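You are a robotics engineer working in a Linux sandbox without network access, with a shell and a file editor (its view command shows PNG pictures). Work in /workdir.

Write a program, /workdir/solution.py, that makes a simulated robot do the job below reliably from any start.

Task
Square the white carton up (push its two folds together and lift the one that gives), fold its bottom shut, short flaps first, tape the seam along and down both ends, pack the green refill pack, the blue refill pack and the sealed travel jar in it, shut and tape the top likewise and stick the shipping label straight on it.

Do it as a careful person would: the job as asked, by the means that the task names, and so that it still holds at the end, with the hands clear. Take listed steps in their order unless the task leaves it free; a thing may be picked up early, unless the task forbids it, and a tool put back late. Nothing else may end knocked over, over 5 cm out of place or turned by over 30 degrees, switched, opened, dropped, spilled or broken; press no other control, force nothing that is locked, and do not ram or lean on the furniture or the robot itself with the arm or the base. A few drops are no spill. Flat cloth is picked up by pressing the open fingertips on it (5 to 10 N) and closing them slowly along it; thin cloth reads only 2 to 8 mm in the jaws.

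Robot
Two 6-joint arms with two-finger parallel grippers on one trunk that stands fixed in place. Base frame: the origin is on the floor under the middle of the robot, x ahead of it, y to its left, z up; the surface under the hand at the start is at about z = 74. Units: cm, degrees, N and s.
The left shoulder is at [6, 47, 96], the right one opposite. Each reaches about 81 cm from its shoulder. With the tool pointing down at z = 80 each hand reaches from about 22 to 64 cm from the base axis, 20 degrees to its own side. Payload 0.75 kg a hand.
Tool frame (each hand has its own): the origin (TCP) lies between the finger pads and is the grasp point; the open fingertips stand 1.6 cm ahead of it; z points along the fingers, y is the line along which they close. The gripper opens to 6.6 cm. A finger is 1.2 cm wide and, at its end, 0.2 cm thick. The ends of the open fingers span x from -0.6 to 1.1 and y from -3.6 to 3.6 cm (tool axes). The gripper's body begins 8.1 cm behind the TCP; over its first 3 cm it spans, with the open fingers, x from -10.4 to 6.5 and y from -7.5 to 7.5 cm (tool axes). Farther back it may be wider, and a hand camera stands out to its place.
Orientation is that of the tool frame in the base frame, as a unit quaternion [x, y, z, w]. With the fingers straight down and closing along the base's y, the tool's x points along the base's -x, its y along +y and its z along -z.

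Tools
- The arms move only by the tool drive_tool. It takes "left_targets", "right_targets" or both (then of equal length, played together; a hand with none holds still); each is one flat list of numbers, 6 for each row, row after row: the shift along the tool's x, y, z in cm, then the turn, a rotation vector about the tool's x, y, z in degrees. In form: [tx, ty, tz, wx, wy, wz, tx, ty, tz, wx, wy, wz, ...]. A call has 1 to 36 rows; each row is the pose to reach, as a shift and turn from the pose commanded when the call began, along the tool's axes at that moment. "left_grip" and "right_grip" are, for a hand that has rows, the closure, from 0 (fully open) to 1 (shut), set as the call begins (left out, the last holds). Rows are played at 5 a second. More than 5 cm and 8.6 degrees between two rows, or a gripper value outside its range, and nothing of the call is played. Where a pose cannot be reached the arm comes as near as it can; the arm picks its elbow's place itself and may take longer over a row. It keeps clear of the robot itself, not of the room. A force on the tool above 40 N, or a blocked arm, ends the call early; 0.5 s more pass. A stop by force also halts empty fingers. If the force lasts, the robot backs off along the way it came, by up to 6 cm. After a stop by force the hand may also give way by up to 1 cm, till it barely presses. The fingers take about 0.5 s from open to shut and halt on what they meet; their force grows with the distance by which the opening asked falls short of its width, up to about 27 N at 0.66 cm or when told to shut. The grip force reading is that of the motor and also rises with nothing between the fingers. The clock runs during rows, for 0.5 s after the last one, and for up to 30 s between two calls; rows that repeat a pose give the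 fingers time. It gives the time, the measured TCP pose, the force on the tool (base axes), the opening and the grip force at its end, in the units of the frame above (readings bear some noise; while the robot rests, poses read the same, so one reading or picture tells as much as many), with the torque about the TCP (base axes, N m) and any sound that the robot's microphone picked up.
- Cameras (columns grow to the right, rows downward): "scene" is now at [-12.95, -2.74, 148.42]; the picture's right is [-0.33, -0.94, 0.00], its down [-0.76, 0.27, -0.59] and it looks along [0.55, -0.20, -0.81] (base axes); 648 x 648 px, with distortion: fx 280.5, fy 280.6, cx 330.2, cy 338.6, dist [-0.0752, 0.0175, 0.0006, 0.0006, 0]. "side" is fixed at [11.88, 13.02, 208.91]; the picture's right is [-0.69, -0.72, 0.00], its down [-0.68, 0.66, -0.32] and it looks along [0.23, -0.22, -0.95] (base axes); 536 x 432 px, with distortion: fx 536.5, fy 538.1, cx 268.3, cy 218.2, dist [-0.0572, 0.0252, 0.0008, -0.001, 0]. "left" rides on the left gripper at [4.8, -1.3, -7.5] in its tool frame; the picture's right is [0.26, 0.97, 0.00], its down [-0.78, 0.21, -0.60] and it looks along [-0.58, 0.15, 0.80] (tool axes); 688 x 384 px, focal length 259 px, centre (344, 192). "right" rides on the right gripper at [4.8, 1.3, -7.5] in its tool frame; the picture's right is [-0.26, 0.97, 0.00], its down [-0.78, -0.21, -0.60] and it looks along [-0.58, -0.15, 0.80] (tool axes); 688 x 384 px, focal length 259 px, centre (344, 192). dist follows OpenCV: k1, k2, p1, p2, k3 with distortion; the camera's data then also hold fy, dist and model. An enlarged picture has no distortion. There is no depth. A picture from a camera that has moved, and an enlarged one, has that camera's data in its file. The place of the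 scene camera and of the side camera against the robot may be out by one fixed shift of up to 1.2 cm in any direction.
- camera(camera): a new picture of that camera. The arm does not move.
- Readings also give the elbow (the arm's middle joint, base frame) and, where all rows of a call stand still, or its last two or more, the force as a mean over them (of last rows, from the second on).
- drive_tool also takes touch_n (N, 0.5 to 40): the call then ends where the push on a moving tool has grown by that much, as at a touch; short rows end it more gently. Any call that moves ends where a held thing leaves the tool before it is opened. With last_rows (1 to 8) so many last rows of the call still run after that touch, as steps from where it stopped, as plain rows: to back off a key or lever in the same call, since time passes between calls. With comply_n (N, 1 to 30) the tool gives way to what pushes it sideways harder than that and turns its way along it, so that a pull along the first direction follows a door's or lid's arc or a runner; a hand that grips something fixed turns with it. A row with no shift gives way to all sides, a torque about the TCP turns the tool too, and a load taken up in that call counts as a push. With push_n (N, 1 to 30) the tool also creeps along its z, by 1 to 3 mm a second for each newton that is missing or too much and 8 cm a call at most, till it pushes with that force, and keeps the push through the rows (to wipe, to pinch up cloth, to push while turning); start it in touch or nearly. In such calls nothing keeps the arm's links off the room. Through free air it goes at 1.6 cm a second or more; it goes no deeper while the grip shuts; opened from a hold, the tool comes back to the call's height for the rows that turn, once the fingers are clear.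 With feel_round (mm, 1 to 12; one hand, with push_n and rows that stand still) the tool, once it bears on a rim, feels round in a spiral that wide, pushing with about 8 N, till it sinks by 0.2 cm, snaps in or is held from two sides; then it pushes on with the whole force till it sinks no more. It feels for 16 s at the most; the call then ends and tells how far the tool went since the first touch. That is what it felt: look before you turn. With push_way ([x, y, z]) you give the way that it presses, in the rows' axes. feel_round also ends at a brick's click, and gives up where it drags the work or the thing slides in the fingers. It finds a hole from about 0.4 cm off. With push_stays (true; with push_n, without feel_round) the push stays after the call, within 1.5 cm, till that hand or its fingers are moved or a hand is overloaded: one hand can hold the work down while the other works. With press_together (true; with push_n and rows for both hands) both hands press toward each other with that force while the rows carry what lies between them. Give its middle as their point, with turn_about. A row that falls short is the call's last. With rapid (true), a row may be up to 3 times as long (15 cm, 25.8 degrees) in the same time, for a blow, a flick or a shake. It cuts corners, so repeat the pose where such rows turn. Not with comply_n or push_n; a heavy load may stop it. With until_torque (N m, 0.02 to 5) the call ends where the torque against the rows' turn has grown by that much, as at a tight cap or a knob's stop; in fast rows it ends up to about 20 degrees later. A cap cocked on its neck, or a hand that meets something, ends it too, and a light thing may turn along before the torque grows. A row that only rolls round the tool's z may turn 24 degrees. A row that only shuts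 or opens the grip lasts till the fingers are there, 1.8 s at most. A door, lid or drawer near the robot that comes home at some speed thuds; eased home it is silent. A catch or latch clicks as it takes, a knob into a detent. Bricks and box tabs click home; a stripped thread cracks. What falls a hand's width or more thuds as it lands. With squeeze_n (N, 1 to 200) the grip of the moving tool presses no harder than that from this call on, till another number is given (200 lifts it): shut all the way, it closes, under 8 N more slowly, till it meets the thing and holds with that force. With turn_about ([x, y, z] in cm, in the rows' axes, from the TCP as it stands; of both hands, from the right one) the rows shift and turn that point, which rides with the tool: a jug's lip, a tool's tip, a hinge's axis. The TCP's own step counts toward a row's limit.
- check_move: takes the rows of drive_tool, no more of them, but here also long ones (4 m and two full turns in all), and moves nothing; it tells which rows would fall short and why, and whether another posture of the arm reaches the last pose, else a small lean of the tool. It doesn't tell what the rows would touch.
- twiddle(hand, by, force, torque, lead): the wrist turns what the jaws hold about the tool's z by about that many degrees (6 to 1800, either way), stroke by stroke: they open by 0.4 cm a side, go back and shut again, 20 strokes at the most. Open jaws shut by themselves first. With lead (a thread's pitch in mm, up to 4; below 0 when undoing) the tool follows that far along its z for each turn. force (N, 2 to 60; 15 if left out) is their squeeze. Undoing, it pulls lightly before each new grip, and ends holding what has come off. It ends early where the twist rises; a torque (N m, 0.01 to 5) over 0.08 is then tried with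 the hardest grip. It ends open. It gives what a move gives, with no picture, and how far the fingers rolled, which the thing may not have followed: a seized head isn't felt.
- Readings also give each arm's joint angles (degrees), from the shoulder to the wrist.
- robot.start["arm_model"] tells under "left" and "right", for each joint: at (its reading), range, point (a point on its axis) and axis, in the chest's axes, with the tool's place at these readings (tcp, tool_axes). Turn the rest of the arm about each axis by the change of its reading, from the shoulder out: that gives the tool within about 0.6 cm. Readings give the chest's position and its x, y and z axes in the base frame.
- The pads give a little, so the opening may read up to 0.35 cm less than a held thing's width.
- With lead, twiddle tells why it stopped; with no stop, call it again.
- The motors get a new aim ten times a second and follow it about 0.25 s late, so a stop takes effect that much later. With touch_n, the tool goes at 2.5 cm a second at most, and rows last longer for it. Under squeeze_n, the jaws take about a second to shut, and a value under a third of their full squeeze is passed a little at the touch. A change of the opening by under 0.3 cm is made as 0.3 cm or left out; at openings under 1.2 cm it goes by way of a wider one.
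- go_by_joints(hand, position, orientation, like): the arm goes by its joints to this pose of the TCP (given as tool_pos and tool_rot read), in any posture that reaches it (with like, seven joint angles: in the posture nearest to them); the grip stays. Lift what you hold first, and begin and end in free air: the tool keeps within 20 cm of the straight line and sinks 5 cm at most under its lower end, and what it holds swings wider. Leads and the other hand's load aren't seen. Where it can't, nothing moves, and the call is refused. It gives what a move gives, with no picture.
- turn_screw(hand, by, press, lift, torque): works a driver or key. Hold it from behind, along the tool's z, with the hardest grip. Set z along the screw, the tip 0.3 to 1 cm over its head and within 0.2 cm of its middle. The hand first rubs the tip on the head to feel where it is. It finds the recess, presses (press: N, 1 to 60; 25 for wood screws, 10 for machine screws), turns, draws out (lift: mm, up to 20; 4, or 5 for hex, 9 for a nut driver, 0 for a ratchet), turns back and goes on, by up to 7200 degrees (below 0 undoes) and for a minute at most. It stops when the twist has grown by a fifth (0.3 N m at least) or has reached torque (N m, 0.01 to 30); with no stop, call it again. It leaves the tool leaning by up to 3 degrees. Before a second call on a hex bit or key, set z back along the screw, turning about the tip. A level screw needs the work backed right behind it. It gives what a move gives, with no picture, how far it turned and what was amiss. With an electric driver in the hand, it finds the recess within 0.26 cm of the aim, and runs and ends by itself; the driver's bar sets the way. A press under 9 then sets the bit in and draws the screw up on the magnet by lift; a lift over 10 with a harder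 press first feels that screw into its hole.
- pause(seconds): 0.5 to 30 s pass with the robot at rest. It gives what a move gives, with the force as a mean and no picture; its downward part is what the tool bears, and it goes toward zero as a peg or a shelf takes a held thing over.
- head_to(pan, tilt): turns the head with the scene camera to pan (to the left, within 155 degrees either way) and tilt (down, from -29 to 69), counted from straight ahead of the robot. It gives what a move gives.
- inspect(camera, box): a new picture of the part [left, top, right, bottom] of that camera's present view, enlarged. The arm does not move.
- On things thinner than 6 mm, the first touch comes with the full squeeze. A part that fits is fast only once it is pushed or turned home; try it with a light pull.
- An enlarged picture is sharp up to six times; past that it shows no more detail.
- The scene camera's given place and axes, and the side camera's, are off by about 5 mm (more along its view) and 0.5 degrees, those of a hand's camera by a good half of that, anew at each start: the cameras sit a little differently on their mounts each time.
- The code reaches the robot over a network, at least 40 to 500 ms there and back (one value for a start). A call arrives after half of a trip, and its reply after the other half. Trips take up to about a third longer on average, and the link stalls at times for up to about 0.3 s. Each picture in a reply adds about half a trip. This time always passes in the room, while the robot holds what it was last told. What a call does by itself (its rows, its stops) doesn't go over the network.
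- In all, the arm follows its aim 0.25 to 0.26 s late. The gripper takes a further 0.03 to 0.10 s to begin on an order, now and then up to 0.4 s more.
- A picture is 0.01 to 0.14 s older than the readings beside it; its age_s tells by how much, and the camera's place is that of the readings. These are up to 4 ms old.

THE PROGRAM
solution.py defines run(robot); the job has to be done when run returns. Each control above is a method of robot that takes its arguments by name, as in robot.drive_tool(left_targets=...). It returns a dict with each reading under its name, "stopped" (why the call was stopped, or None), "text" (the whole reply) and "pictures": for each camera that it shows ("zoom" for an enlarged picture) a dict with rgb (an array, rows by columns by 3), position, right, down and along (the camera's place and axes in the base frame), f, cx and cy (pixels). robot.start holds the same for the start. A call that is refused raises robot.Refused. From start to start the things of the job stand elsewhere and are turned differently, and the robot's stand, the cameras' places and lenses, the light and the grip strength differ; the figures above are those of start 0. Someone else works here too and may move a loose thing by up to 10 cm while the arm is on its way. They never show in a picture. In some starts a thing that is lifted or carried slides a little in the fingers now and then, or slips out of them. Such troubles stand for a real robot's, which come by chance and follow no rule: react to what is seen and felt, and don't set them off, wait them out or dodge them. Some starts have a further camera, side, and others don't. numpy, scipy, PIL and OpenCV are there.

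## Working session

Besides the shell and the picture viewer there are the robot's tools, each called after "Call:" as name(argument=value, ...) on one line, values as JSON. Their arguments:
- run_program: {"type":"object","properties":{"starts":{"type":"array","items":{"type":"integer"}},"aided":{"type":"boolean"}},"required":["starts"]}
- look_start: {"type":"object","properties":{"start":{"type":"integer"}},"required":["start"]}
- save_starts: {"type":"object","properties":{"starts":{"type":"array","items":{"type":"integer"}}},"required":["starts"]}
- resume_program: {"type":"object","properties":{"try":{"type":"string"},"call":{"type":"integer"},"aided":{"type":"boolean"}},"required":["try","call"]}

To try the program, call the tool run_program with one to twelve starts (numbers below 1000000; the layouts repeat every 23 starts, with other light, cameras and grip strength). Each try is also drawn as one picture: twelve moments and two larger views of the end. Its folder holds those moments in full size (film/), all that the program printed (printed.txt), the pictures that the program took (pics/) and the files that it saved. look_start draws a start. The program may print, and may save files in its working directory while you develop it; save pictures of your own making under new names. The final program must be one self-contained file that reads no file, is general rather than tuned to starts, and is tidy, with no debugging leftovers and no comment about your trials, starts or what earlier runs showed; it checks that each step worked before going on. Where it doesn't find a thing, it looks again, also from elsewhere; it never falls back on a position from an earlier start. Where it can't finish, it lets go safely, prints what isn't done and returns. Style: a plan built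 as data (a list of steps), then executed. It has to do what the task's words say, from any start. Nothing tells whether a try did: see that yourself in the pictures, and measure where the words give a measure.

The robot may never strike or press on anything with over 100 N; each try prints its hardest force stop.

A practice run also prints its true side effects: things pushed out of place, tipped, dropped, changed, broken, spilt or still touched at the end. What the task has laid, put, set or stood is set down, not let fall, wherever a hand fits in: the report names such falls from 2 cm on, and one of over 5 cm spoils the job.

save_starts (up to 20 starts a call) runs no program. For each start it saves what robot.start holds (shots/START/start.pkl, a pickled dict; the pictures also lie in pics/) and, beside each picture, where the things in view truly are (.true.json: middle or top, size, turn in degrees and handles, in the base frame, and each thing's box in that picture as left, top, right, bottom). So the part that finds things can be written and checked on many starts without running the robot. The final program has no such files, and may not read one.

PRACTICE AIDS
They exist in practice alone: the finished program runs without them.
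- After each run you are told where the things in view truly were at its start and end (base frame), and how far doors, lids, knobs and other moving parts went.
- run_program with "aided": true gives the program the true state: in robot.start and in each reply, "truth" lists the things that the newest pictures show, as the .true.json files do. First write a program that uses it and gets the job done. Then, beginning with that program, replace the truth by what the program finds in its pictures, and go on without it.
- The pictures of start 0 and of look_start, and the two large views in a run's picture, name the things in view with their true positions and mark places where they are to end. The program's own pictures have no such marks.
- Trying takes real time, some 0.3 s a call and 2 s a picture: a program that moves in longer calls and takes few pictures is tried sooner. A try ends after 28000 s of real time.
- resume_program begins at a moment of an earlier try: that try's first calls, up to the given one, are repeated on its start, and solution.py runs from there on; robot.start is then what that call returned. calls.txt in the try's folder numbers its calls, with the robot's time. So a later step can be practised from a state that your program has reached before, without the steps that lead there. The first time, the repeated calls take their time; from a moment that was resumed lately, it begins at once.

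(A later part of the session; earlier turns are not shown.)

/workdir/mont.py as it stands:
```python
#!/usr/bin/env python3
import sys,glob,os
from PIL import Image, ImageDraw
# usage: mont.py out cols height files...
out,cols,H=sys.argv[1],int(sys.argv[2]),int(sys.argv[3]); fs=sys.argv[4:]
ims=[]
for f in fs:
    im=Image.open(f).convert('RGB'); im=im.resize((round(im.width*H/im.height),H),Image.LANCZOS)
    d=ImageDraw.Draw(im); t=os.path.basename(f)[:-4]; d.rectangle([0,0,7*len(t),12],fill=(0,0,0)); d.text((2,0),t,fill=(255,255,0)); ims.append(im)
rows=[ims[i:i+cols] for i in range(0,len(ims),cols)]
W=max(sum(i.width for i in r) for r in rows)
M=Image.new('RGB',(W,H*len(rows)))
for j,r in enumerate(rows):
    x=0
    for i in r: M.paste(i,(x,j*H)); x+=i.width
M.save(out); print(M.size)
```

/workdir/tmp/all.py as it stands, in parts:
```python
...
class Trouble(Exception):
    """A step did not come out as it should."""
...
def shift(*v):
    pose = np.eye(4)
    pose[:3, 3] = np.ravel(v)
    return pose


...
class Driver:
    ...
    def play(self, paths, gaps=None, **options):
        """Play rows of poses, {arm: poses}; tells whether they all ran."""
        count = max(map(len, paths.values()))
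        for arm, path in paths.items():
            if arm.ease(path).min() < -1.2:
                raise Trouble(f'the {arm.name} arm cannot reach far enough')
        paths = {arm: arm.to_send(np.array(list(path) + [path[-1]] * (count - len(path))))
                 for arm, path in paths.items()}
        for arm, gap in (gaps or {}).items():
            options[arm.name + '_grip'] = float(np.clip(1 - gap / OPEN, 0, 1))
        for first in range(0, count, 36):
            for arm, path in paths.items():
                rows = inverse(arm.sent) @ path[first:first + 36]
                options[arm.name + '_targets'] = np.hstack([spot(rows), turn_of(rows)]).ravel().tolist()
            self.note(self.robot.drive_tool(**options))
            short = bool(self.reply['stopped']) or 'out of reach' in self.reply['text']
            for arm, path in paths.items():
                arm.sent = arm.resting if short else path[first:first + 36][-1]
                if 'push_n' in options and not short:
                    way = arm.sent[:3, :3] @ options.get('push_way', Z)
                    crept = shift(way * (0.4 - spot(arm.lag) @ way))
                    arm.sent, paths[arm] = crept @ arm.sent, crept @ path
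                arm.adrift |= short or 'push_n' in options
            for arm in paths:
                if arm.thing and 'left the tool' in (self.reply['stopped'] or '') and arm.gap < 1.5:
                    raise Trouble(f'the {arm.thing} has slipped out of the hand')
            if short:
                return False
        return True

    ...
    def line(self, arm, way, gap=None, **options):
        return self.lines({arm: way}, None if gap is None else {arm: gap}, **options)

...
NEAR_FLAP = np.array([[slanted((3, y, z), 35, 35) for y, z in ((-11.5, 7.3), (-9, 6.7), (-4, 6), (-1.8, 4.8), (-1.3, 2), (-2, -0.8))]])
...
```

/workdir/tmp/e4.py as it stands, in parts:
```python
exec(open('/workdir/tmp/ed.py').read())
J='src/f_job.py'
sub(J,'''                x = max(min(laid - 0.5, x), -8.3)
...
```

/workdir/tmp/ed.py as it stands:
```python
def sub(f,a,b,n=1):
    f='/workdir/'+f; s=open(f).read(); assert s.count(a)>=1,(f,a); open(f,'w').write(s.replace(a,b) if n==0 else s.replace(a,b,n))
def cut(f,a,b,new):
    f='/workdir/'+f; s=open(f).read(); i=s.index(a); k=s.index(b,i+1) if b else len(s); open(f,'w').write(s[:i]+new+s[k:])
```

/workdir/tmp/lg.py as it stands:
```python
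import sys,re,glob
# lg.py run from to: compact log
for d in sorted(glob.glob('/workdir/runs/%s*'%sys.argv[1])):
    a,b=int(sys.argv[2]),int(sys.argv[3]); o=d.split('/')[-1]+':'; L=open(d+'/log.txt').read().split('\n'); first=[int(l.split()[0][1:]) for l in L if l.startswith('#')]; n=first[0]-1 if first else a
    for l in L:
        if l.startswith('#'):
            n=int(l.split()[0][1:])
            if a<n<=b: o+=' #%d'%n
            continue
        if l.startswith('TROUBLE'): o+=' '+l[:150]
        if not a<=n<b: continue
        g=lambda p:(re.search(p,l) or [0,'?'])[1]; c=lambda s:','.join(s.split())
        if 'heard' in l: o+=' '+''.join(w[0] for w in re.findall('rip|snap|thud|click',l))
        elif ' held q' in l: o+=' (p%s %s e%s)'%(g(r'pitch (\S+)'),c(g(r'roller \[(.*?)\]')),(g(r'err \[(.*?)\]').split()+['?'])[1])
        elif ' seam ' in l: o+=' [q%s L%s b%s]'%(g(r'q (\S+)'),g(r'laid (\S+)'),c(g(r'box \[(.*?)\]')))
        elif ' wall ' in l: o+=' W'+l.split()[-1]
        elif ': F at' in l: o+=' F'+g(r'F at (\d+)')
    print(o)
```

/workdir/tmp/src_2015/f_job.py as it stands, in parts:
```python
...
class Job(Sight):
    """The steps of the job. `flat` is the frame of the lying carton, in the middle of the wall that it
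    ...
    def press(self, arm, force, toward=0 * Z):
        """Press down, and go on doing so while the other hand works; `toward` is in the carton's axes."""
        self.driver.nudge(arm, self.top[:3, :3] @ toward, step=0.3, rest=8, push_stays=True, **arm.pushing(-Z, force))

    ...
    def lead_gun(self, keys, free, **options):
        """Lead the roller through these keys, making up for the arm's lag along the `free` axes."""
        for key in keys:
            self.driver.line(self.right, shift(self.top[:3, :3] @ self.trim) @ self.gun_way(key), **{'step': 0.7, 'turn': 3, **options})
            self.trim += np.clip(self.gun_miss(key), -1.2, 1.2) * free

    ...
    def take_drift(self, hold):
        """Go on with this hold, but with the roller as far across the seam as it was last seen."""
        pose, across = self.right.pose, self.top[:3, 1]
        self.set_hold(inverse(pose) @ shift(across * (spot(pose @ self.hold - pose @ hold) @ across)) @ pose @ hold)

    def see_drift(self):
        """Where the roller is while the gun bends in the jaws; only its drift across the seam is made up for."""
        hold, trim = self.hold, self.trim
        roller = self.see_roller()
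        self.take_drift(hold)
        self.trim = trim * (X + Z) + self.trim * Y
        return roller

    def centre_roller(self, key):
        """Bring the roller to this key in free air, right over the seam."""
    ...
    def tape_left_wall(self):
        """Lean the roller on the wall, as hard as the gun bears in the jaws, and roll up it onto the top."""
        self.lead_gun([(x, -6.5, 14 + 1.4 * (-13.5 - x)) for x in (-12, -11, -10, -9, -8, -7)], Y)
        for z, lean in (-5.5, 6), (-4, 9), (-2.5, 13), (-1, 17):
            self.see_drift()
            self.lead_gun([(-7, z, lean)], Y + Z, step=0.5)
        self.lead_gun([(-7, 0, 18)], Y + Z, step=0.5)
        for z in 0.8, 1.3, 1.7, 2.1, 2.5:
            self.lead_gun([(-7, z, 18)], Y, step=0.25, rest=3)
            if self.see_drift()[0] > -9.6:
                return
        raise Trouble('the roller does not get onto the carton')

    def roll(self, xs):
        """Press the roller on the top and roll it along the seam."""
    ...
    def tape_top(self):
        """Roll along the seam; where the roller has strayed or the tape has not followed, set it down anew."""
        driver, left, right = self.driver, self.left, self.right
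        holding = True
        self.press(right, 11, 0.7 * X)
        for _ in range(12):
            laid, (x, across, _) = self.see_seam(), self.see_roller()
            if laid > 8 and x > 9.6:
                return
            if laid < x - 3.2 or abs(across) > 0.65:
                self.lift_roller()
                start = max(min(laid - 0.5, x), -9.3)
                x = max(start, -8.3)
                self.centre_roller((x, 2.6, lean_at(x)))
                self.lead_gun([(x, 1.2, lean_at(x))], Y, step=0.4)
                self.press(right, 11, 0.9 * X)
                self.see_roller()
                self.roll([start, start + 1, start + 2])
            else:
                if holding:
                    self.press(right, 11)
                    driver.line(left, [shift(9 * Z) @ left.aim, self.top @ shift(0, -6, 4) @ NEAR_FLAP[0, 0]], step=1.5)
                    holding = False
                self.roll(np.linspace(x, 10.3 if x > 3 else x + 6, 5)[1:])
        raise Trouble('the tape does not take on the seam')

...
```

```bash
cd /workdir; python3 tmp/lg.py 143 8 10 | cut -c1-420; python3 tmp/lg.py 143 22 24 | cut -c1-420; grep -h " wall " runs/143*/log.txt | awk '{printf "%s ", $NF}'; echo; grep -h " wall " runs/142*/log.txt | awk '{printf "%s ", $NF}'
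```

```text
143_start1127: (p28 -14.7,-1.1,-3.6 e0.8) (p28 -14.,-0.5,-5.4 e0.7) (p28 -13.8,-0.8,-6.2 e0.9) #9 (p28 -12.2,-0.3,-5.9 e0.5) r (p28 -12.,-0.6,-5.6 e1.) (p28 -12.1,-0.7,-4.2 e0.8) r (p28 -12.,-1.1,-2. e0.9) r r (p28 -11.1,-0.5,1.2 e0.6) (p29 -9.3,-0.9,1.6 e0.8) #10 TROUBLE 25 tape_top () Trouble('the tape gun is not to be seen in the hand') [('see_roller', 1842), ('_shg', 2440), ('see_held_gun', 1069)] call 595 TROUBL
143_start1129: (p25 -14.1,-0.7,-3.5 e0.4) (p25 -13.9,-0.4,-6.7 e0.8) (p25 -14.1,-0.9,-6.2 e1.) #9 (p26 -12.,-1.1,-6.2 e0.8) (p26 -12.1,-1.,-5.9 e0.8) r (p26 -12.,-0.5,-4.1 e0.6) r (p26 -11.9,-0.5,-1.8 e0.5) r r (p26 -10.7,-0.2,1.4 e1.) (p26 -9.6,-0.6,1.6 e0.9) #10
143_start1134: (p22 -14.6,-1.,-3.4 e0.4) (p22 -13.7,-0.4,-6.4 e0.7) #9 r (p22 -11.9,-0.6,-4.6 e0.4) (p22 -12.1,-0.3,-4. e0.4) (p21 -12.,-0.3,-4.4 e0.3) r (p22 -11.8,-0.2,-1.9 e0.3) r r (p22 -10.8,-0.1,1.4 e0.4) (p22 -9.5,-0.2,1.6 e0.4) #10 TROUBLE 28 check_tape () Trouble('the tape does not run along the seam and down both ends') [('check_tape', 1995)] call 623 TROUBLE 23 reach_wall () Trouble('the right arm cannot r
143_start1136: TROUBLE 2 clear_goods () Trouble('the green pack has slipped out of the hand') [('travel', 440), ('play', 2393), ('play', 312)] call 86 (p22 -14.,-0.8,-2.9 e0.7) (p22 -13.5,-0.8,-6.5 e0.7) #9 r (p22 -12.1,-0.7,-5. e0.6) (p22 -12.1,-0.6,-4.2 e0.6) (p22 -11.8,-0.7,-4.2 e0.4) r (p22 -11.9,-0.2,-1.9 e0.7) r (p22 -10.8,-0.8,1.3 e0.7) (p22 -9.,-0.6,1.6 e0.5) #10
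143_start1137: (p21 -14.1,-0.6,-3.3 e0.2) (p22 -13.5,-0.3,-6.3 e0.5) #9 (p22 -11.6,-0.5,-5.4 e0.2) r (p22 -11.5,-0.5,-5.2 e0.4) (p22 -11.6,-0.1,-4.1 e0.2) r (p22 -11.4,-0.1,-1.8 e0.6) r r (p21 -10.6,-0.3,1.1 e0.3) (p22 -8.9,-0.6,1.7 e0.5) #10 TROUBLE 21 shut_long_flaps () Trouble('the right arm was stopped on its way') [('shut_long_flaps', 1748), ('park', 449), ('travel', 441)] call 479
143_start1144: (p29 -14.7,-1.2,-3.5 e0.5) (p29 -13.9,-0.5,-6.5 e0.4) #9 r (p28 -12.4,-0.,-4.6 e0.4) (p28 -12.4,-0.,-4.8 e0.8) r (p28 -12.1,-0.8,-3.6 e0.9) r (p28 -12.1,-0.9,-1.9 e0.8) r (p27 -11.1,-0.5,1.3 e0.5) (p29 -8.5,-1.,1.5 e0.5) #10
143_start1145: (p26 -14.5,-1.6,-2.8 e1.) (p26 -13.7,-1.3,-5.6 e1.6) #9 r (p25 -11.8,-1.1,-4.3 e1.2) (p25 -11.8,-1.,-4.2 e1.3) r (p25 -11.9,-1.1,-3.3 e1.3) r (p25 -11.8,-1.4,-1.3 e1.3) r (p26 -8.8,-1.6,1.7 e1.3) #10
143_start1146: TROUBLE 4 square_up () Trouble('the carton does not stay square') [('square_up', 1627)] call 323 TROUBLE 4 square_up () Trouble('the right arm was stopped on its way') [('square_up', 1622), ('open_folds', 1575), ('travel', 441)] call 337 TROUBLE 4 square_up () Trouble('the right arm was stopped on its way') [('square_up', 1622), ('open_folds', 1575), ('travel', 441)] call 349 TROUBLE 4 square_up () Tro
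143_start1148: TROUBLE 5 stand_up () Trouble('the carton is not to be seen') [('stand_up', 1653), ('see_standing', 2422), ('see_standing', 1145)] call 162 (p28 -14.4,-0.7,-3.4 e0.4) (p28 -13.6,-0.5,-6. e0.2) (p29 -13.9,-0.4,-7.3 e0.1) (p28 -13.9,0.1,-5.9 e0.3) (p28 -14.,-0.3,-6.7 e0.1) #9 r (p28 -11.9,-0.,-5.8 e0.3) (p28 -11.9,-0.,-5.8 e0.4) r (p28 -11.7,-0.4,-3.8 e0.3) r (p28 -11.6,-0.5,-1.8 e0.2) r (p28 -10.4,0.4,1
143_start1149: (p25 -13.6,-0.,-3.7 e-0.) (p25 -13.6,0.1,-6.4 e0.) #9 r (p25 -11.7,0.2,-5.1 e0.1) (p25 -11.8,0.1,-4.4 e-0.1) (p25 -11.6,-0.3,-4.7 e-0.3) r (p24 -11.6,0.5,-1.8 e-0.2) r r (p25 -10.9,0.4,1. e-0.2) (p25 -10.4,0.4,1.4 e-0.) (p25 -9.1,0.3,1.6 e0.2) #10
143_start1127: (p32 -14.4,-1.,-3.8 e0.5) (p32 -14.,-0.7,-7.1 e1.1) (p32 -14.,-0.7,-5.5 e0.7) (p32 -13.8,-0.6,-6.6 e0.8) #23 r (p32 -12.,-1.,-5.1 e0.7) (p32 -12.1,-0.8,-4.9 e0.6) (p32 -12.,-0.5,-3.7 e0.8) r (p32 -12.,-0.6,-2.1 e0.9) r r (p32 -11.,-0.7,1.1 e0.7) (p32 -10.8,-0.6,1.3 e0.5) (p32 -9.9,-0.5,1.7 e0.4) (p33 -8.2,-0.6,1.7 e0.8) #24 TROUBLE 25 tape_top () Trouble('the tape gun is not to be seen in the hand') [(
143_start1129: (p32 -13.9,-1.,-3.6 e0.8) (p32 -13.4,-0.6,-6.8 e0.9) (p32 -13.6,-1.2,-6.1 e0.8) (p32 -13.6,-0.9,-6.3 e1.2) #23 r (p32 -12.1,-1.2,-4.8 e0.8) (p32 -12.3,-1.,-4.8 e0.7) (p32 -12.2,-0.5,-3.7 e0.7) r (p33 -12.1,-0.6,-2. e0.6) r r (p32 -11.1,-0.4,1.2 e0.8) (p32 -10.8,-0.6,1.5 e0.9) (p32 -9.8,-0.5,1.7 e0.7) (p32 -8.4,-0.6,1.7 e0.9) #24
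143_start1134: (p23 -13.3,-1.,-4.1 e0.2) (p23 -14.,0.,-6.5 e0.4) (p24 -14.,-0.4,-6.5 e0.2) #23 (p23 -12.,-0.3,-6.9 e0.6) (p23 -12.1,-0.1,-6.5 e0.2) (p22 -12.,0.5,-3.8 e0.1) (p21 -11.8,0.3,-2.1 e0.4) (p21 -10.7,-0.3,1.2 e0.4) (p22 -10.3,-0.3,1.6 e0.4) (p22 -9.2,-0.5,1.7 e0.6) #24 TROUBLE 28 check_tape () Trouble('the tape does not run along the seam and down both ends') [('check_tape', 1995)] call 623 (p23 -14.6,-0.6,
143_start1136: TROUBLE 2 clear_goods () Trouble('the green pack has slipped out of the hand') [('travel', 440), ('play', 2393), ('play', 312)] call 86 (p19 -14.4,-0.9,-3.1 e0.4) (p19 -13.5,-0.6,-6.3 e0.4) #23 r (p18 -11.9,-0.,-4.6 e0.3) (p18 -11.8,0.,-4.6 e0.3) (p18 -11.9,-0.2,-3.7 e0.6) r (p18 -11.7,-0.7,-1.8 e0.4) r r (p18 -10.9,-0.6,1. e0.6) (p18 -10.5,-0.6,1.4 e0.6) (p18 -9.1,-0.5,1.7 e0.7) #24
143_start1137: TROUBLE 21 shut_long_flaps () Trouble('the right arm was stopped on its way') [('shut_long_flaps', 1748), ('park', 449), ('travel', 441)] call 479 (p22 -14.1,-0.7,-3.4 e0.3) (p22 -13.4,-0.3,-6.4 e0.3) #23 r (p22 -11.5,-0.2,-4.9 e0.2) (p22 -11.6,-0.3,-5.1 e0.3) (p22 -11.4,-0.5,-3.9 e0.3) r (p22 -11.6,0.,-1.9 e0.1) r (p22 -10.3,0.1,1.2 e0.3) (p22 -10.,-0.4,1.4 e0.2) (p22 -9.1,-0.3,1.7 e0.5) #24
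143_start1144: (p26 -14.5,-1.2,-3.7 e0.7) (p26 -13.7,-0.6,-6.6 e0.7) #23 r (p26 -12.1,-0.5,-4.7 e0.6) (p26 -12.3,-0.5,-4.7 e0.6) (p26 -12.2,-0.4,-4. e0.5) r (p26 -12.2,-0.5,-2.1 e0.4) r r (p26 -11.3,-0.2,1. e0.6) (p26 -11.3,-0.9,1.2 e0.3) (p27 -9.6,-0.4,1.8 e0.3) #24
143_start1145: (p25 -13.9,-1.7,-2.7 e1.3) (p25 -13.2,-1.3,-6. e1.4) #23 r (p25 -12.1,-1.3,-3.9 e1.4) (p25 -12.2,-1.3,-3.9 e1.3) r (p25 -12.,-1.1,-3. e1.) r (p24 -12.,-1.1,-1.2 e1.1) r (p25 -10.4,-1.2,1.6 e1.3) (p25 -8.9,-1.3,1.8 e1.3) #24
143_start1146: TROUBLE 4 square_up () Trouble('the carton does not stay square') [('square_up', 1627)] call 323 TROUBLE 4 square_up () Trouble('the right arm was stopped on its way') [('square_up', 1622), ('open_folds', 1575), ('travel', 441)] call 337 TROUBLE 4 square_up () Trouble('the right arm was stopped on its way') [('square_up', 1622), ('open_folds', 1575), ('travel', 441)] call 349 TROUBLE 4 square_up () Tro
143_start1148: TROUBLE 5 stand_up () Trouble('the carton is not to be seen') [('stand_up', 1653), ('see_standing', 2422), ('see_standing', 1145)] call 162 TROUBLE 11 tape_top () Trouble('the roller does not get to its place') [('tape_top', 1921), ('centre_roller', 1868)] call 349
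143_start1149: (p29 -14.,-0.2,-3.7 e-0.3) (p29 -13.5,0.5,-6.9 e-0.4) #23 r (p29 -11.8,0.5,-5.3 e-0.4) (p29 -11.8,0.7,-4.9 e-0.4) r (p29 -11.7,0.2,-3.3 e0.1) (p28 -11.7,-0.2,-1.8 e-0.1) r r (p29 -10.7,0.,1.2 e0.1) (p28 -10.2,0.1,1.6 e-0.2) (p28 -8.9,0.3,1.7 e-0.1) #24
6.0 6.0 6.0 6.25 6.25 6.0 6.25 6.0 0.5 5.75 5.75 6.5 5.75 6.5 5.25 6.5 5.75 6.25 6.5 6.75 6.5 6.25 6.25 6.5 6.5 6.5 5.75 6.25 5.75 6.25 
6.75 0.5 6.75 6.5 5.75 2.25 6.0 2.25 6.0 2.5 3.75 1.75 5.75 5.5 5.75 0.5 5.75 1.5 5.75 3.5 6.25 0.5 6.5 0.5 6.25 0.5 6.5 0.5 5.5 2.0 5.5 6.0 5.5 1.75 6.0 5.5 6.25 3.25 7.0 6.5 
```

```bash
cd /workdir; cat runs/143_start1146/log.txt | sed 's/grip \[[^]]*\]//; s/(the readings are from after the stop)//; s/drive_tool//' | cut -c1-200 | head -80
```

```text
   v1 lying (40.8 -24.6 74.0 y-89) sh 2 q 0.63 
edge 21.6 39.6 gun (59.2 -72.1 76.9 y-9) label (48.4 -3.5 81.5 y8) ['(29.0 13.0 76.0 y-69)', '(24.5 -4.6 76.0 y132)', '(51.0 10.4 79.1 y0)']
   v2 lying (40.8 -24.6 74.0 y-89) sh 2 q 0.66 
edge 21.8 39.4 gun (59.0 -72.1 76.9 y-10) label (48.2 -3.5 81.5 y8) ['(28.9 13.0 76.0 y-68)', '(24.5 -4.6 76.0 y131)', '(50.8 10.4 79.1 y0)']
#1 survey done: call 78 t=158 cpu 30 margin 0.0 rss 359
   v3 hand green pack (28.9 13.0 76.0 y-68) -> (28.9 13.2 76.0 y-69) q 0.86
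   v4 hand green pack (60.0 33.4 76.0 y0) -> (60.3 33.0 76.0 y-1) q 0.84
   v5 hand jar (50.8 10.4 79.1 y0) -> (51.0 10.3 79.1 y0) q 0.88
   v6 hand jar (48.0 33.4 79.1 y0) -> (48.6 33.0 79.1 y0) q 0.89
   v7 hand blue pack (24.5 -4.6 76.0 y131) -> (25.1 -4.5 76.0 y132) q 0.84
   v8 hand blue pack (37.5 33.4 76.0 y180) -> (37.6 33.3 76.0 y180) q 0.80
#2 clear_goods done: call 119 t=261 cpu 5 margin 0.0 rss 359
   v9 hand gun (59.0 -72.1 76.9 y-10) -> (58.9 -72.1 76.9 y-9) q 0.89 true (59.2 -72.4 76.9 y-10)
#3 clear_gun done: call 132 t=285 cpu 5 margin 0.0 rss 359
   v10 lying (40.8 -24.6 74.0 y-89) sh 2 q 0.68 
   v11 lying (40.7 -24.6 74.0 y-89) sh 2 q 0.64 true (41.1 -24.4 y-88) z 74.7 sh 2
   v12 lying (38.8 -29.5 74.0 y-89) sh 2 q 0.65 true (39.1 -29.3 y-89) z 74.7 sh 2
   v13 lying (38.8 -29.5 74.0 y-89) sh 2 q 0.70 true (39.1 -29.3 y-89) z 74.7 sh 2
   v14 lying (40.3 -25.7 74.0 y-91) sh 2 q 0.74 true (40.6 -25.5 y-91) z 74.6 sh 2
   v15 lying (40.3 -25.7 74.0 y-91) sh 2 q 0.70 true (40.6 -25.5 y-91) z 74.7 sh 2
   v16 lying (40.3 -25.7 74.0 y-91) sh 2 q 0.67 true (40.6 -25.5 y-91) z 74.7 sh 2
   v17 lying (38.6 -29.8 74.0 y-91) sh 2 q 0.69 true (38.9 -29.6 y-91) z 74.7 sh 2
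   v18 lying (38.6 -29.8 74.0 y-91) sh 2 q 0.73 true (38.9 -29.6 y-91) z 74.7 sh 2
   v19 lying (41.3 -25.7 74.0 y-94) sh 2 q 0.76 true (41.6 -25.5 y-94) z 74.6 sh 2
   v20 lying (41.3 -25.7 74.0 y-94) sh 2 q 0.73 true (41.6 -25.5 y-94) z 74.6 sh 2
   v21 lying (41.3 -25.7 74.0 y-94) sh 2 q 0.69 true (41.6 -25.5 y-94) z 74.7 sh 2
   v22 lying (38.6 -28.6 74.0 y-95) sh 2 q 0.69 true (38.9 -28.4 y-95) z 74.7 sh 2
   v23 lying (38.5 -28.6 74.0 y-95) sh 2 q 0.74 true (38.9 -28.4 y-95) z 74.7 sh 2
   v24 lying (40.6 -25.4 74.0 y-95) sh 2 q 0.76 true (40.9 -25.3 y-95) z 74.7 sh 2
   v25 lying (40.6 -25.5 74.0 y-95) sh 2 q 0.72 true (40.9 -25.3 y-95) z 74.7 sh 2
   v26 lying (40.6 -25.5 74.0 y-95) sh 2 q 0.70 true (40.9 -25.3 y-95) z 74.7 sh 2
   v27 lying (38.4 -29.0 74.0 y-95) sh 2 q 0.69 true (38.7 -28.8 y-95) z 74.7 sh 2
   v28 lying (38.4 -29.0 74.0 y-95) sh 2 q 0.73 true (38.7 -28.8 y-95) z 74.7 sh 2
   v29 lying (40.0 -27.8 74.0 y-99) sh 2 q 0.73 true (40.4 -27.7 y-99) z 74.7 sh 2
   v30 lying (40.0 -27.9 74.0 y-99) sh 2 q 0.69 true (40.4 -27.7 y-99) z 74.7 sh 2
   v31 lying (40.0 -27.9 74.0 y-99) sh 2 q 0.68 true (40.4 -27.7 y-99) z 74.7 sh 2
   v32 lying (36.7 -28.3 74.0 y-99) sh 2 q 0.62 true (37.1 -28.2 y-99) z 74.7 sh 2
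   v33 lying (36.8 -28.3 74.0 y-99) sh 2 q 0.70 true (37.1 -28.2 y-99) z 74.7 sh 2
   v34 lying (37.4 -28.9 74.0 y-99) sh 2 q 0.72 true (37.8 -28.7 y-99) z 74.7 sh 2
   v35 lying (37.5 -28.9 74.0 y-99) sh 2 q 0.67 true (37.8 -28.7 y-99) z 74.7 sh 2
   v36 lying (37.1 -29.1 74.0 y-97) sh 2 q 0.74 true (37.5 -29.0 y-97) z 74.7 sh 2
   v37 lying (40.4 -27.4 74.0 y-103) sh 3 q 0.46 true (41.3 -24.4 y-102) z 74.6 sh 2
   v38 lying (40.9 -24.5 74.0 y-103) sh 3 q 0.71 true (41.3 -24.4 y-102) z 74.6 sh 2
   v39 lying (41.0 -24.5 74.0 y-103) sh 3 q 0.71 true (41.3 -24.4 y-102) z 74.7 sh 2
   v40 lying (34.5 -22.2 74.0 y-103) sh 3 q 0.48 true (34.7 -22.1 y-103) z 74.7 sh 2
   v41 lying (34.4 -22.2 74.0 y-103) sh 3 q 0.56 true (34.7 -22.1 y-103) z 74.7 sh 2
   v42 lying (36.5 -21.9 74.0 y-105) sh 2 q 0.62 true (36.8 -21.7 y-104) z 74.7 sh 2
   v43 lying (36.4 -21.9 74.0 y-105) sh 2 q 0.60 true (36.8 -21.7 y-104) z 74.7 sh 2
   v44 lying (36.5 -21.9 74.0 y-105) sh 2 q 0.64 true (36.8 -21.7 y-104) z 74.7 sh 2
   [314 ] row 3 (left hand): F at 40 N ; t []
   v45 lying (35.7 -18.3 74.0 y-115) sh 2 q 0.50 true (35.9 -18.1 y-115) z 74.7 sh 2
TROUBLE 4 square_up () Trouble('the carton does not stay square') [('square_up', 1627)] call 323
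   at l tip [ 41.6 -10.3  76.8] err [0.9 1.1 0.3] F [-0.9  0.7  0.7] w 0.0 ease -0.5
   at r tip [ 28.6 -51.2  82.7] err [-0.1  0.2 -0. ] F [-5.1  4.9 -1. ] w 0.0 ease 8.9
Could not square the carton up: the carton does not stay square.
   withdrawn right
   [330 ]  ['left hand out of reach, approached as far as the arm can: row 2 (row 2: joint 6 at its end (1 is at the should']
   withdrawn left
   v47 lying (35.7 -18.3 74.0 y-115) sh 2 q 0.50 
   v48 lying (35.8 -18.3 74.0 y-115) sh 2 q 0.50 
   [337 ]  ["right hand out of reach, approached as far as the arm can: row 13 (row 13: the arm would meet the robot's body"]
TROUBLE 4 square_up () Trouble('the right arm was stopped on its way') [('square_up', 1622), ('open_folds', 1575), ('travel', 441)] call 337
   at l tip [42.8 -2.5 77. ] err [-0.1  0.3  0. ] F [-7.3  5.2  4.1] w 0.0 ease 4.4
   at r tip [ 26.3 -45.2  79.1] err [ 0. -0.  0.] F [ 1.8 -3.1  4.9] w 0.0 ease 4.8
Could not square the carton up: the right arm was stopped on its way.
   withdrawn right
   withdrawn left
   v50 lying (35.8 -18.3 74.0 y-115) sh 2 q 0.50 
   v51 lying (35.8 -18.3 74.0 y-115) sh 2 q 0.50 
   [349 ]  ["right hand out of reach, approached as far as the arm can: row 13 (row 13: the arm would meet the robot's body"]
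TROUBLE 4 square_up () Trouble('the right arm was stopped on its way') [('square_up', 1622), ('open_folds', 1575), ('travel', 441)] call 349
   at l tip [43.  -2.9 77.1] err [0.  0.  0.1] F [-6.6  5.9  4.5] w 0.0 ease 4.3
   at r tip [ 26.2 -45.5  79.2] err [ 0. -0.  0.] F [ 2.8 -2.2  2.6] w 0.0 ease 4.8
Could not square the carton up: the right arm was stopped on its way.
   withdrawn right
   withdrawn left
   v53 lying (35.7 -18.3 74.0 y-115) sh 2 q 0.50 
   v54 lying (35.8 -18.3 74.0 y-115) sh 2 q 0.51 
   [361 ]  ["right hand out of reach, approached as far as the arm can: row 13 (row 13: the arm would meet the robot's body"]
TROUBLE 4 square_up () Trouble('the right arm was stopped on its way') [('square_up', 1622), ('open_folds', 1575), ('travel', 441)] call 361
```

View /workdir/runs/143_start1146/film.png

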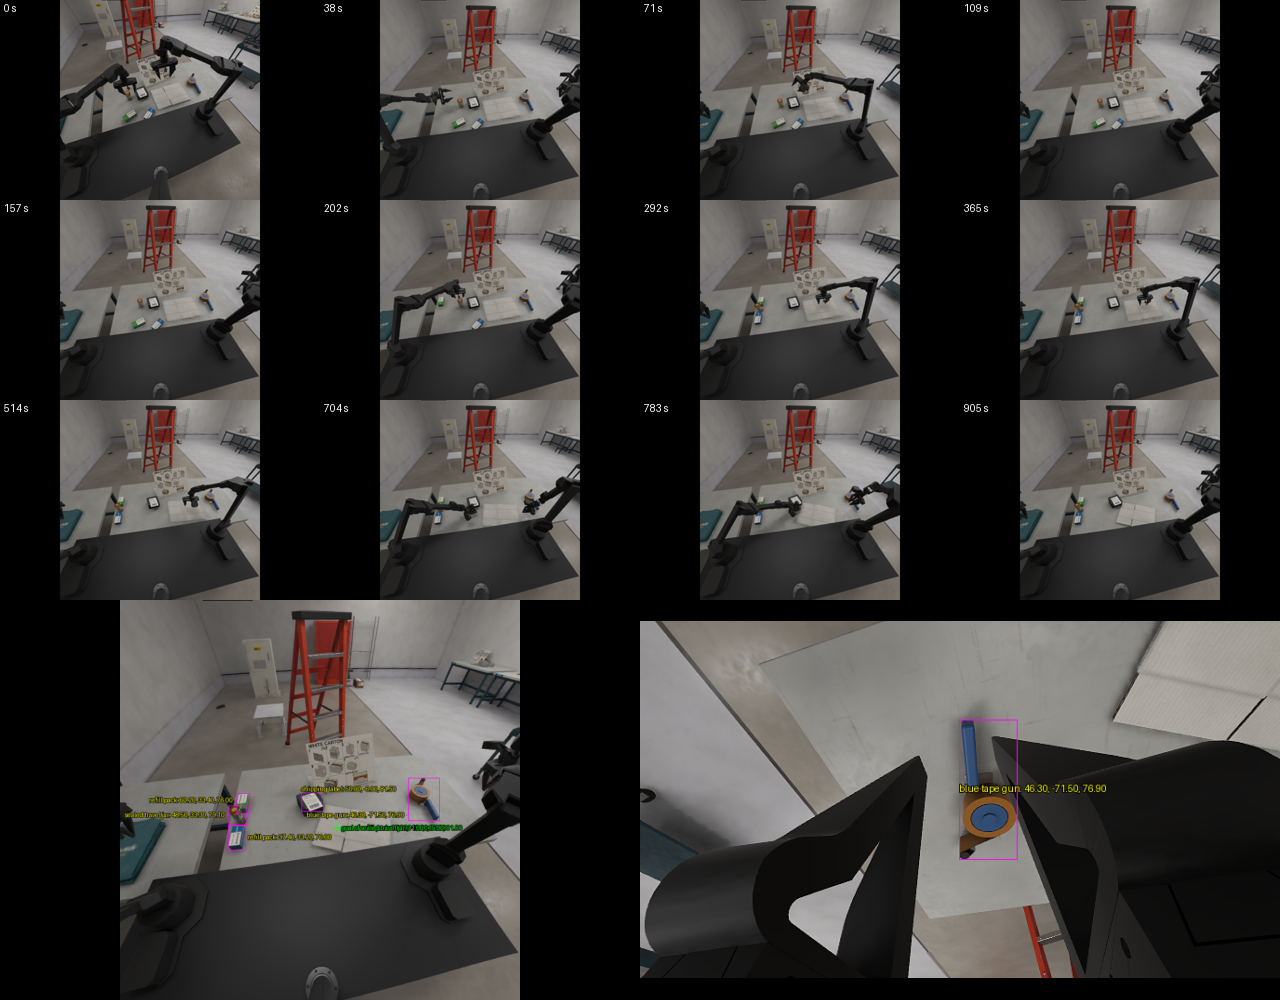

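```bash
cd /workdir; R=runs/143_start1146; python3 mont.py tmp/m.png 3 420 $R/v013_lying.png $R/v014_lying.png $R/v018_lying.png $R/v019_lying.png $R/v036_lying.png $R/v037_lying.png
```

```text
(1260, 840)
```

View /workdir/tmp/m.png

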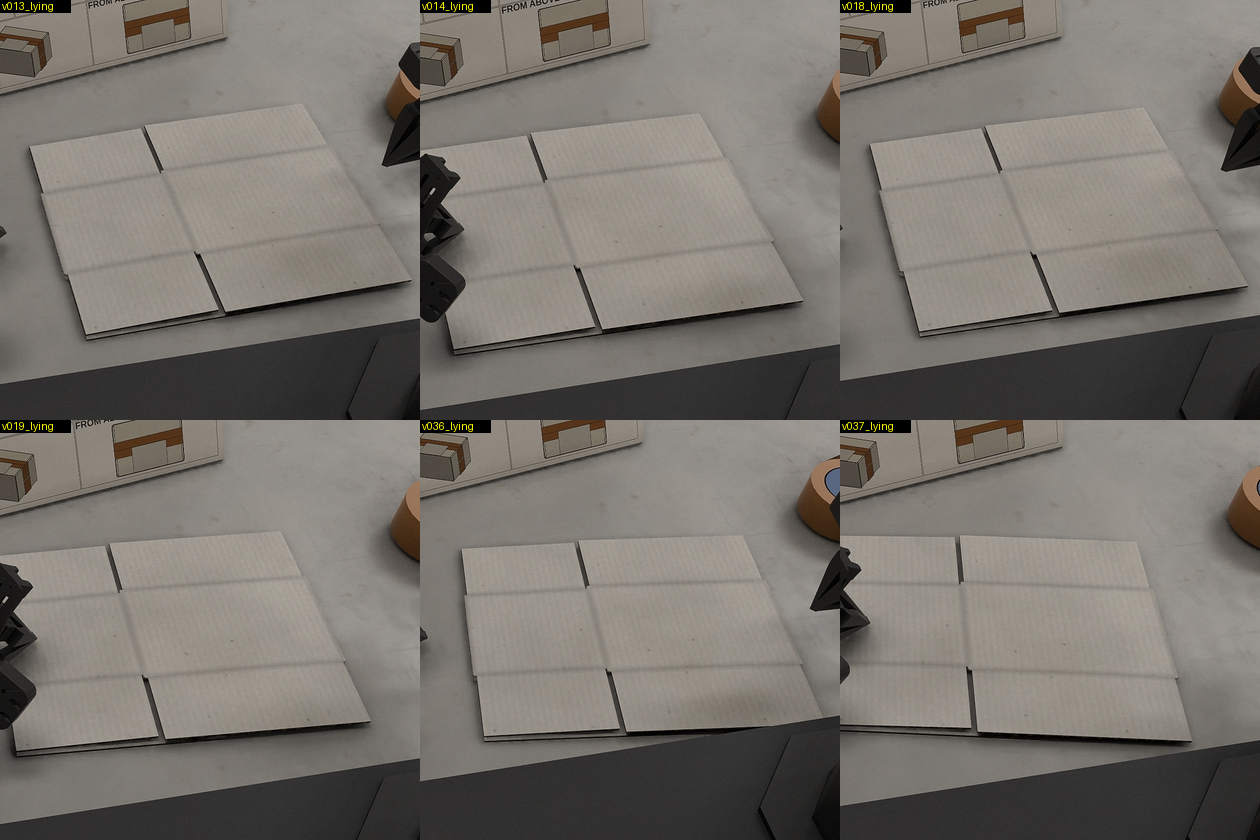

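```bash
cd /workdir; cat tmp/ed.py; cat > tmp/e1.py <<'E'
exec(open('/workdir/tmp/ed.py').read())
F='src/f_job.py'
sub(F,"""            else:
                if holding:
                    self.press(right, 11)
                    driver.line(left, [shift(9 * Z) @ left.aim, self.top @ shift(0, -6, 4) @ NEAR_FLAP[0, 0]], step=1.5)
                    holding = False
                self.roll(""","""            elif holding:
                self.press(right, 11)
                way = [shift(self.top[:3, :3] @ move) @ left.aim for move in ((1, -1.5, 2.5), (2, -11, 4.5))]
                holding = not driver.line(left, [*way, self.top @ shift(0, -6, 4) @ NEAR_FLAP[0, 0]], step=1.2)
            else:
                self.roll(""")
sub(F,"for _ in range(12):\n            laid,","for _ in range(13):\n            laid,")
cut(F,"        self.lead_gun([(x, -6.5, 14 + 1.4","        self.lead_gun([(-7, 0, 18)], Y + Z, step=0.5)","""        for reach in -7, -6, -5.5:
            self.driver.heard = ''
            self.lead_gun([(x, -6.3, 14 + 1.4 * (-13.5 - x)) for x in np.linspace(-12, reach, 6)], Y)
            for z, lean in (-5.5, 6), (-4, 9), (-2.5, 13):
                self.see_drift()
                self.lead_gun([(reach, z, lean)], Y + Z, step=0.5)
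            if 'rip' in self.driver.heard:
                break
            self.take_drift(self.unloaded)
            self.lead_gun([(-14.5, -3, 14)], Y)
            self.centre_roller((-13.7, -5.8, 14))
        self.see_drift()
        self.lead_gun([(-7, -1, 17)], Y + Z, step=0.5)
""")
E
python3 tmp/e1.py; grep -n "def tape_left_wall" -A24 src/f_job.py; cat > dev/s2.py <<'E'
LOUD=('square_up',)
UPTO=4
TRIES=1
_of=Job.open_folds
def of(j,h):
    j.cnt=getattr(j,'cnt',0)+1
    if j.cnt>2: raise Trouble('enough')
    _of(j,h)
Job.open_folds=of
E
./dv.sh dev/s2.py 143_start1146 3
```

```text
def sub(f,a,b,n=1):
    f='/workdir/'+f; s=open(f).read(); assert s.count(a)>=1,(f,a); open(f,'w').write(s.replace(a,b) if n==0 else s.replace(a,b,n))
def cut(f,a,b,new):
    f='/workdir/'+f; s=open(f).read(); i=s.index(a); k=s.index(b,i+1) if b else len(s); open(f,'w').write(s[:i]+new+s[k:])
533:    def tape_left_wall(self):
534-        """Lean the roller on the wall, as hard as the gun bears in the jaws, and roll up it onto the top."""
535-        for reach in -7, -6, -5.5:
536-            self.driver.heard = ''
537-            self.lead_gun([(x, -6.3, 14 + 1.4 * (-13.5 - x)) for x in np.linspace(-12, reach, 6)], Y)
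538-            for z, lean in (-5.5, 6), (-4, 9), (-2.5, 13):
539-                self.see_drift()
540-                self.lead_gun([(reach, z, lean)], Y + Z, step=0.5)
541-            if 'rip' in self.driver.heard:
542-                break
543-            self.take_drift(self.unloaded)
544-            self.lead_gun([(-14.5, -3, 14)], Y)
545-            self.centre_roller((-13.7, -5.8, 14))
546-        self.see_drift()
547-        self.lead_gun([(-7, -1, 17)], Y + Z, step=0.5)
548-        self.lead_gun([(-7, 0, 18)], Y + Z, step=0.5)
549-        for z in 0.8, 1.3, 1.7, 2.1, 2.5:
550-            self.lead_gun([(-7, z, 18)], Y, step=0.25, rest=3)
551-            if self.see_drift()[0] > -9.6:
552-                return
553-        raise Trouble('the roller does not get onto the carton')
554-
555-    def roll(self, xs):
556-        """Press the roller on the top and roll it along the seam."""
557-        right = self.right
143_start1146 call 132
```

```bash
cd /workdir; cat > tmp/e1.py <<'E'
exec(open('/workdir/tmp/ed.py').read())
F='src/f_job.py'
sub(F,"""            self.centre_roller((-13.7, -5.8, 14))
        self.see_drift()
        self.lead_gun([(-7, -1, 17)], Y + Z, step=0.5)
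        self.lead_gun([(-7, 0, 18)], Y + Z, step=0.5)
""","""            self.centre_roller((-13.7, -5.8, 14))
        else:
            raise Trouble('the tape does not take on the end wall')
        self.see_drift()
        self.lead_gun([(-7, -1, 17), (-7, 0, 18)], Y + Z, step=0.5)
""")
E
python3 tmp/e1.py; ./dv.sh dev/s2.py 143_start1146 3
```

```text
143_start1146 call 132
```

Call:
resume_program(try="143_start1146", call=132, aided=true)

```text
start 1146: the program ran to its end; ended at 458 s after 89 calls; force stops 0; side effects: none; picture: runs/144_start1146/film.png
truly, at the start (base frame, cm): white carton middle [41.1, -24.4, 74.2], turned -88.0 degrees; refill pack middle [29.1, 13.2, 76.0], turned -68.0 degrees; white carton inside top [35.6, -24.6, 81.8], turned -88.0 degrees; refill pack middle [24.8, -4.4, 76.0], turned 132.0 degrees; sealed travel jar middle [51.0, 10.7, 79.1], turned 162.0 degrees; shipping label middle [48.6, -3.2, 81.5], turned -82.0 degrees; label feeder middle [51.1, -2.9, 77.7], turned -82.0 degrees; white carton left bottom flap middle [31.5, -21.1, 74.8], turned to 0.0 degrees (shut 90.0, open 0.0); white carton left wall middle [41.0, -20.9, 74.8], turned to 2.0 degrees (shut 90.0, open 0.0); white carton front bottom flap middle [31.2, -24.7, 74.2], turned to 0.0 degrees (shut 90.0, open 0.0); white carton left top flap middle [50.5, -20.6, 74.8], turned to 0.0 degrees (shut 90.0, open 0.0); white carton back bottom flap middle [31.6, -39.7, 75.1], turned to 0.0 degrees (shut 90.0, open 0.0); white carton front top flap middle [51.0, -24.1, 74.2], turned to 0.0 degrees (shut 90.0, open 0.0); white carton back wall middle [41.5, -39.4, 75.1], turned to 178.0 degrees (shut 90.0, open 0.0)
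truly, at the end (base frame, cm): white carton middle [39.1, -30.3, 74.2], turned -88.0 degrees; refill pack middle [60.2, 33.4, 76.0], turned 0.0 degrees; white carton inside top [33.7, -30.5, 81.8], turned -88.0 degrees; refill pack middle [37.4, 33.2, 76.0], turned 180.0 degrees; sealed travel jar middle [48.5, 33.3, 79.1], turned 162.0 degrees; shipping label middle [48.6, -3.2, 81.5], turned -82.0 degrees; white carton right bottom flap middle [30.3, -49.1, 74.4], turned to -0.0 degrees (shut 90.0, open 0.0); blue tape gun middle [46.3, -71.5, 76.9], turned -9.0 degrees; white carton back bottom flap middle [29.8, -45.6, 75.1], turned to 0.4 degrees (shut 90.0, open 0.0)
truly, parts that move: white carton left bottom flap turns from 90 (shut) to 0 (open) degrees: 0 at the start, 0 to 0.2 on the way, 0.2 at the end; white carton left wall turns from 90 (shut) to 0 (open) degrees: 2 at the start, 2 to 2 on the way, 2 at the end; white carton front bottom flap turns from 90 (shut) to 0 (open) degrees: 0 at the start, -0.1 to 0 on the way, 0 at the end; white carton left top flap turns from 90 (shut) to 0 (open) degrees: 0 at the start, 0 to 0.2 on the way, 0.2 at the end; white carton back bottom flap turns from 90 (shut) to 0 (open) degrees: 0 at the start, 0 to 0.4 on the way, 0.4 at the end; white carton front top flap turns from 90 (shut) to 0 (open) degrees: 0 at the start, -0.1 to 0 on the way, 0 at the end; white carton back wall turns from 90 (shut) to 0 (open) degrees: 178 at the start, 178 to 178 on the way, 178 at the end; white carton back top flap turns from 90 (shut) to 0 (open) degrees: 0 at the start, 0 to 0.4 on the way, 0.4 at the end
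 6.5 
     [182] r tip [10.9 -0.   1.1] err [-0.3  1.7  0.5] F [-1.7 11.8  9.8] w 6.6 
     [183] r tip [11.1 -1.9  7.7] err [-0.1 -0.1 -1. ] F [ 0.6 -1.4 -7.7] w 6.6 
   v17 lying (38.2 -29.6 74.0 y-89) sh 2 q 0.68 true (38.6 -29.5 y-88) z 74.7 sh 2
     [187] l tip [-17.1  -0.2   3. ] err [-0.1 -0.2  0. ] F [-5.6 -3.8  8.7] w 0.0 
     [188] r tip [28.8 -0.   4. ] err [ 0.3 -0.   0.3] F [-5.1 -8.2  2.1] w 0.0 
   v18 lying (38.2 -29.6 74.0 y-89) sh 2 q 0.72 true (38.6 -29.5 y-88) z 74.7 sh 2
     [193] l tip [-13.    0.1   1.4] err [-0.2  0.   0. ] F [-9.9 -8.1  6. ] w 0.0 
     [194] l tip [-12.9   0.1  -0. ] err [ 0. -0. -0.] F [ 0.1  0.1 -1.4] w 0.0 STOP
     [195] l tip [-10.4   0.4   0.6] err [-0.1  0.3  0.6] F [-16.9  -9.4   7.8] w 0.0 
     [196] r tip [28.5  0.4  2.1] err [0.5 0.4 0.6] F [2.7 3.2 3.4] w 0.0 
     [197] r tip [28.4  0.2  0.1] err [0. 0. 0.] F [-1.3 -1.1  0.6] w 0.0 STOP
     [198] r tip [28.3  0.1  0.1] err [-0.1 -0.1 -0.3] F [ 1.3  2.2 -3.8] w 0.0 
     [199] r tip [28.2 -0.   0.2] err [-0.1 -0.2 -0.6] F [ 2.9  3.5 -7.3] w 0.0 
     [200] r tip [28.2  0.   0.4] err [-0.1 -0.2 -0.6] F [ 2.6  4.6 -8. ] w 0.0 
     [201] r tip [21.4 -0.   9.6] err [-0.1  0.  -0.5] F [ 2.2  4.6 -5.5] w 0.0 
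     [202] r tip [11.8  0.2 14.8] err [-0.1  0.2 -0.2] F [ 2.5 10.6 -2. ] w 0.0 
     [203] r tip [30.3 -0.2  9.1] err [-0.2 -0.1 -0. ] F [-6.6 -7.3  1.6] w 0.0 
   v19 lying (38.8 -30.4 74.0 y-88) sh 2 q 0.70 true (39.2 -30.3 y-88) z 74.7 sh 2
   v20 lying (38.8 -30.4 74.0 y-88) sh 2 q 0.67 true (39.2 -30.3 y-88) z 74.7 sh 2
TROUBLE 4 square_up () Trouble('enough') [('square_up', 1622), ('of', 2565)] call 209
   at l tip [ 38.4 -19.2  74.6] err [0.4 0.1 0.6] F [ 0.2 -1.9  0.4] w 0.0 ease 0.3
   at r tip [ 38.7 -59.9  83.1] err [-0.1  0.2 -0. ] F [-7.5  6.4  1.6] w 0.0 ease 9.1
Could not square the carton up: enough.
     [211] r tip [29.5 -0.9  9.1] err [-0.2 -0.1  0. ] F [-4.6 -5.5  1.5] w 3.0 
     [212] r tip [29.4 -1.  18.4] err [-0.2 -0.1 -0.7] F [ 0.2 -0.6 -6.5] w 3.0 
     [213] r tip [ 39.1 -18.3  33.1] err [0.1 0.1 0.7] F [6.7 5.1 3.2] w 3.0 
   withdrawn right
     [215] l tip [-11.   -0.    1.2] err [0.1 0.4 1.2] F [3.4 1.6 1.3] w 3.0 
     [216] l tip [-11.5  -0.4   8.7] err [-0.4  0.1 -1.3] F [ 7.7  4.3 -7.4] w 3.0 
     [217] l tip [-83.1 -14.9  32.6] err [-0.2 -0.3  0.2] F [-1.1  5.4  3.2] w 3.0 
   withdrawn left
   v22 lying (38.8 -30.4 74.0 y-88) sh 2 q 0.70 
Not done: square the carton up
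end 221 Not done: square the carton up
```

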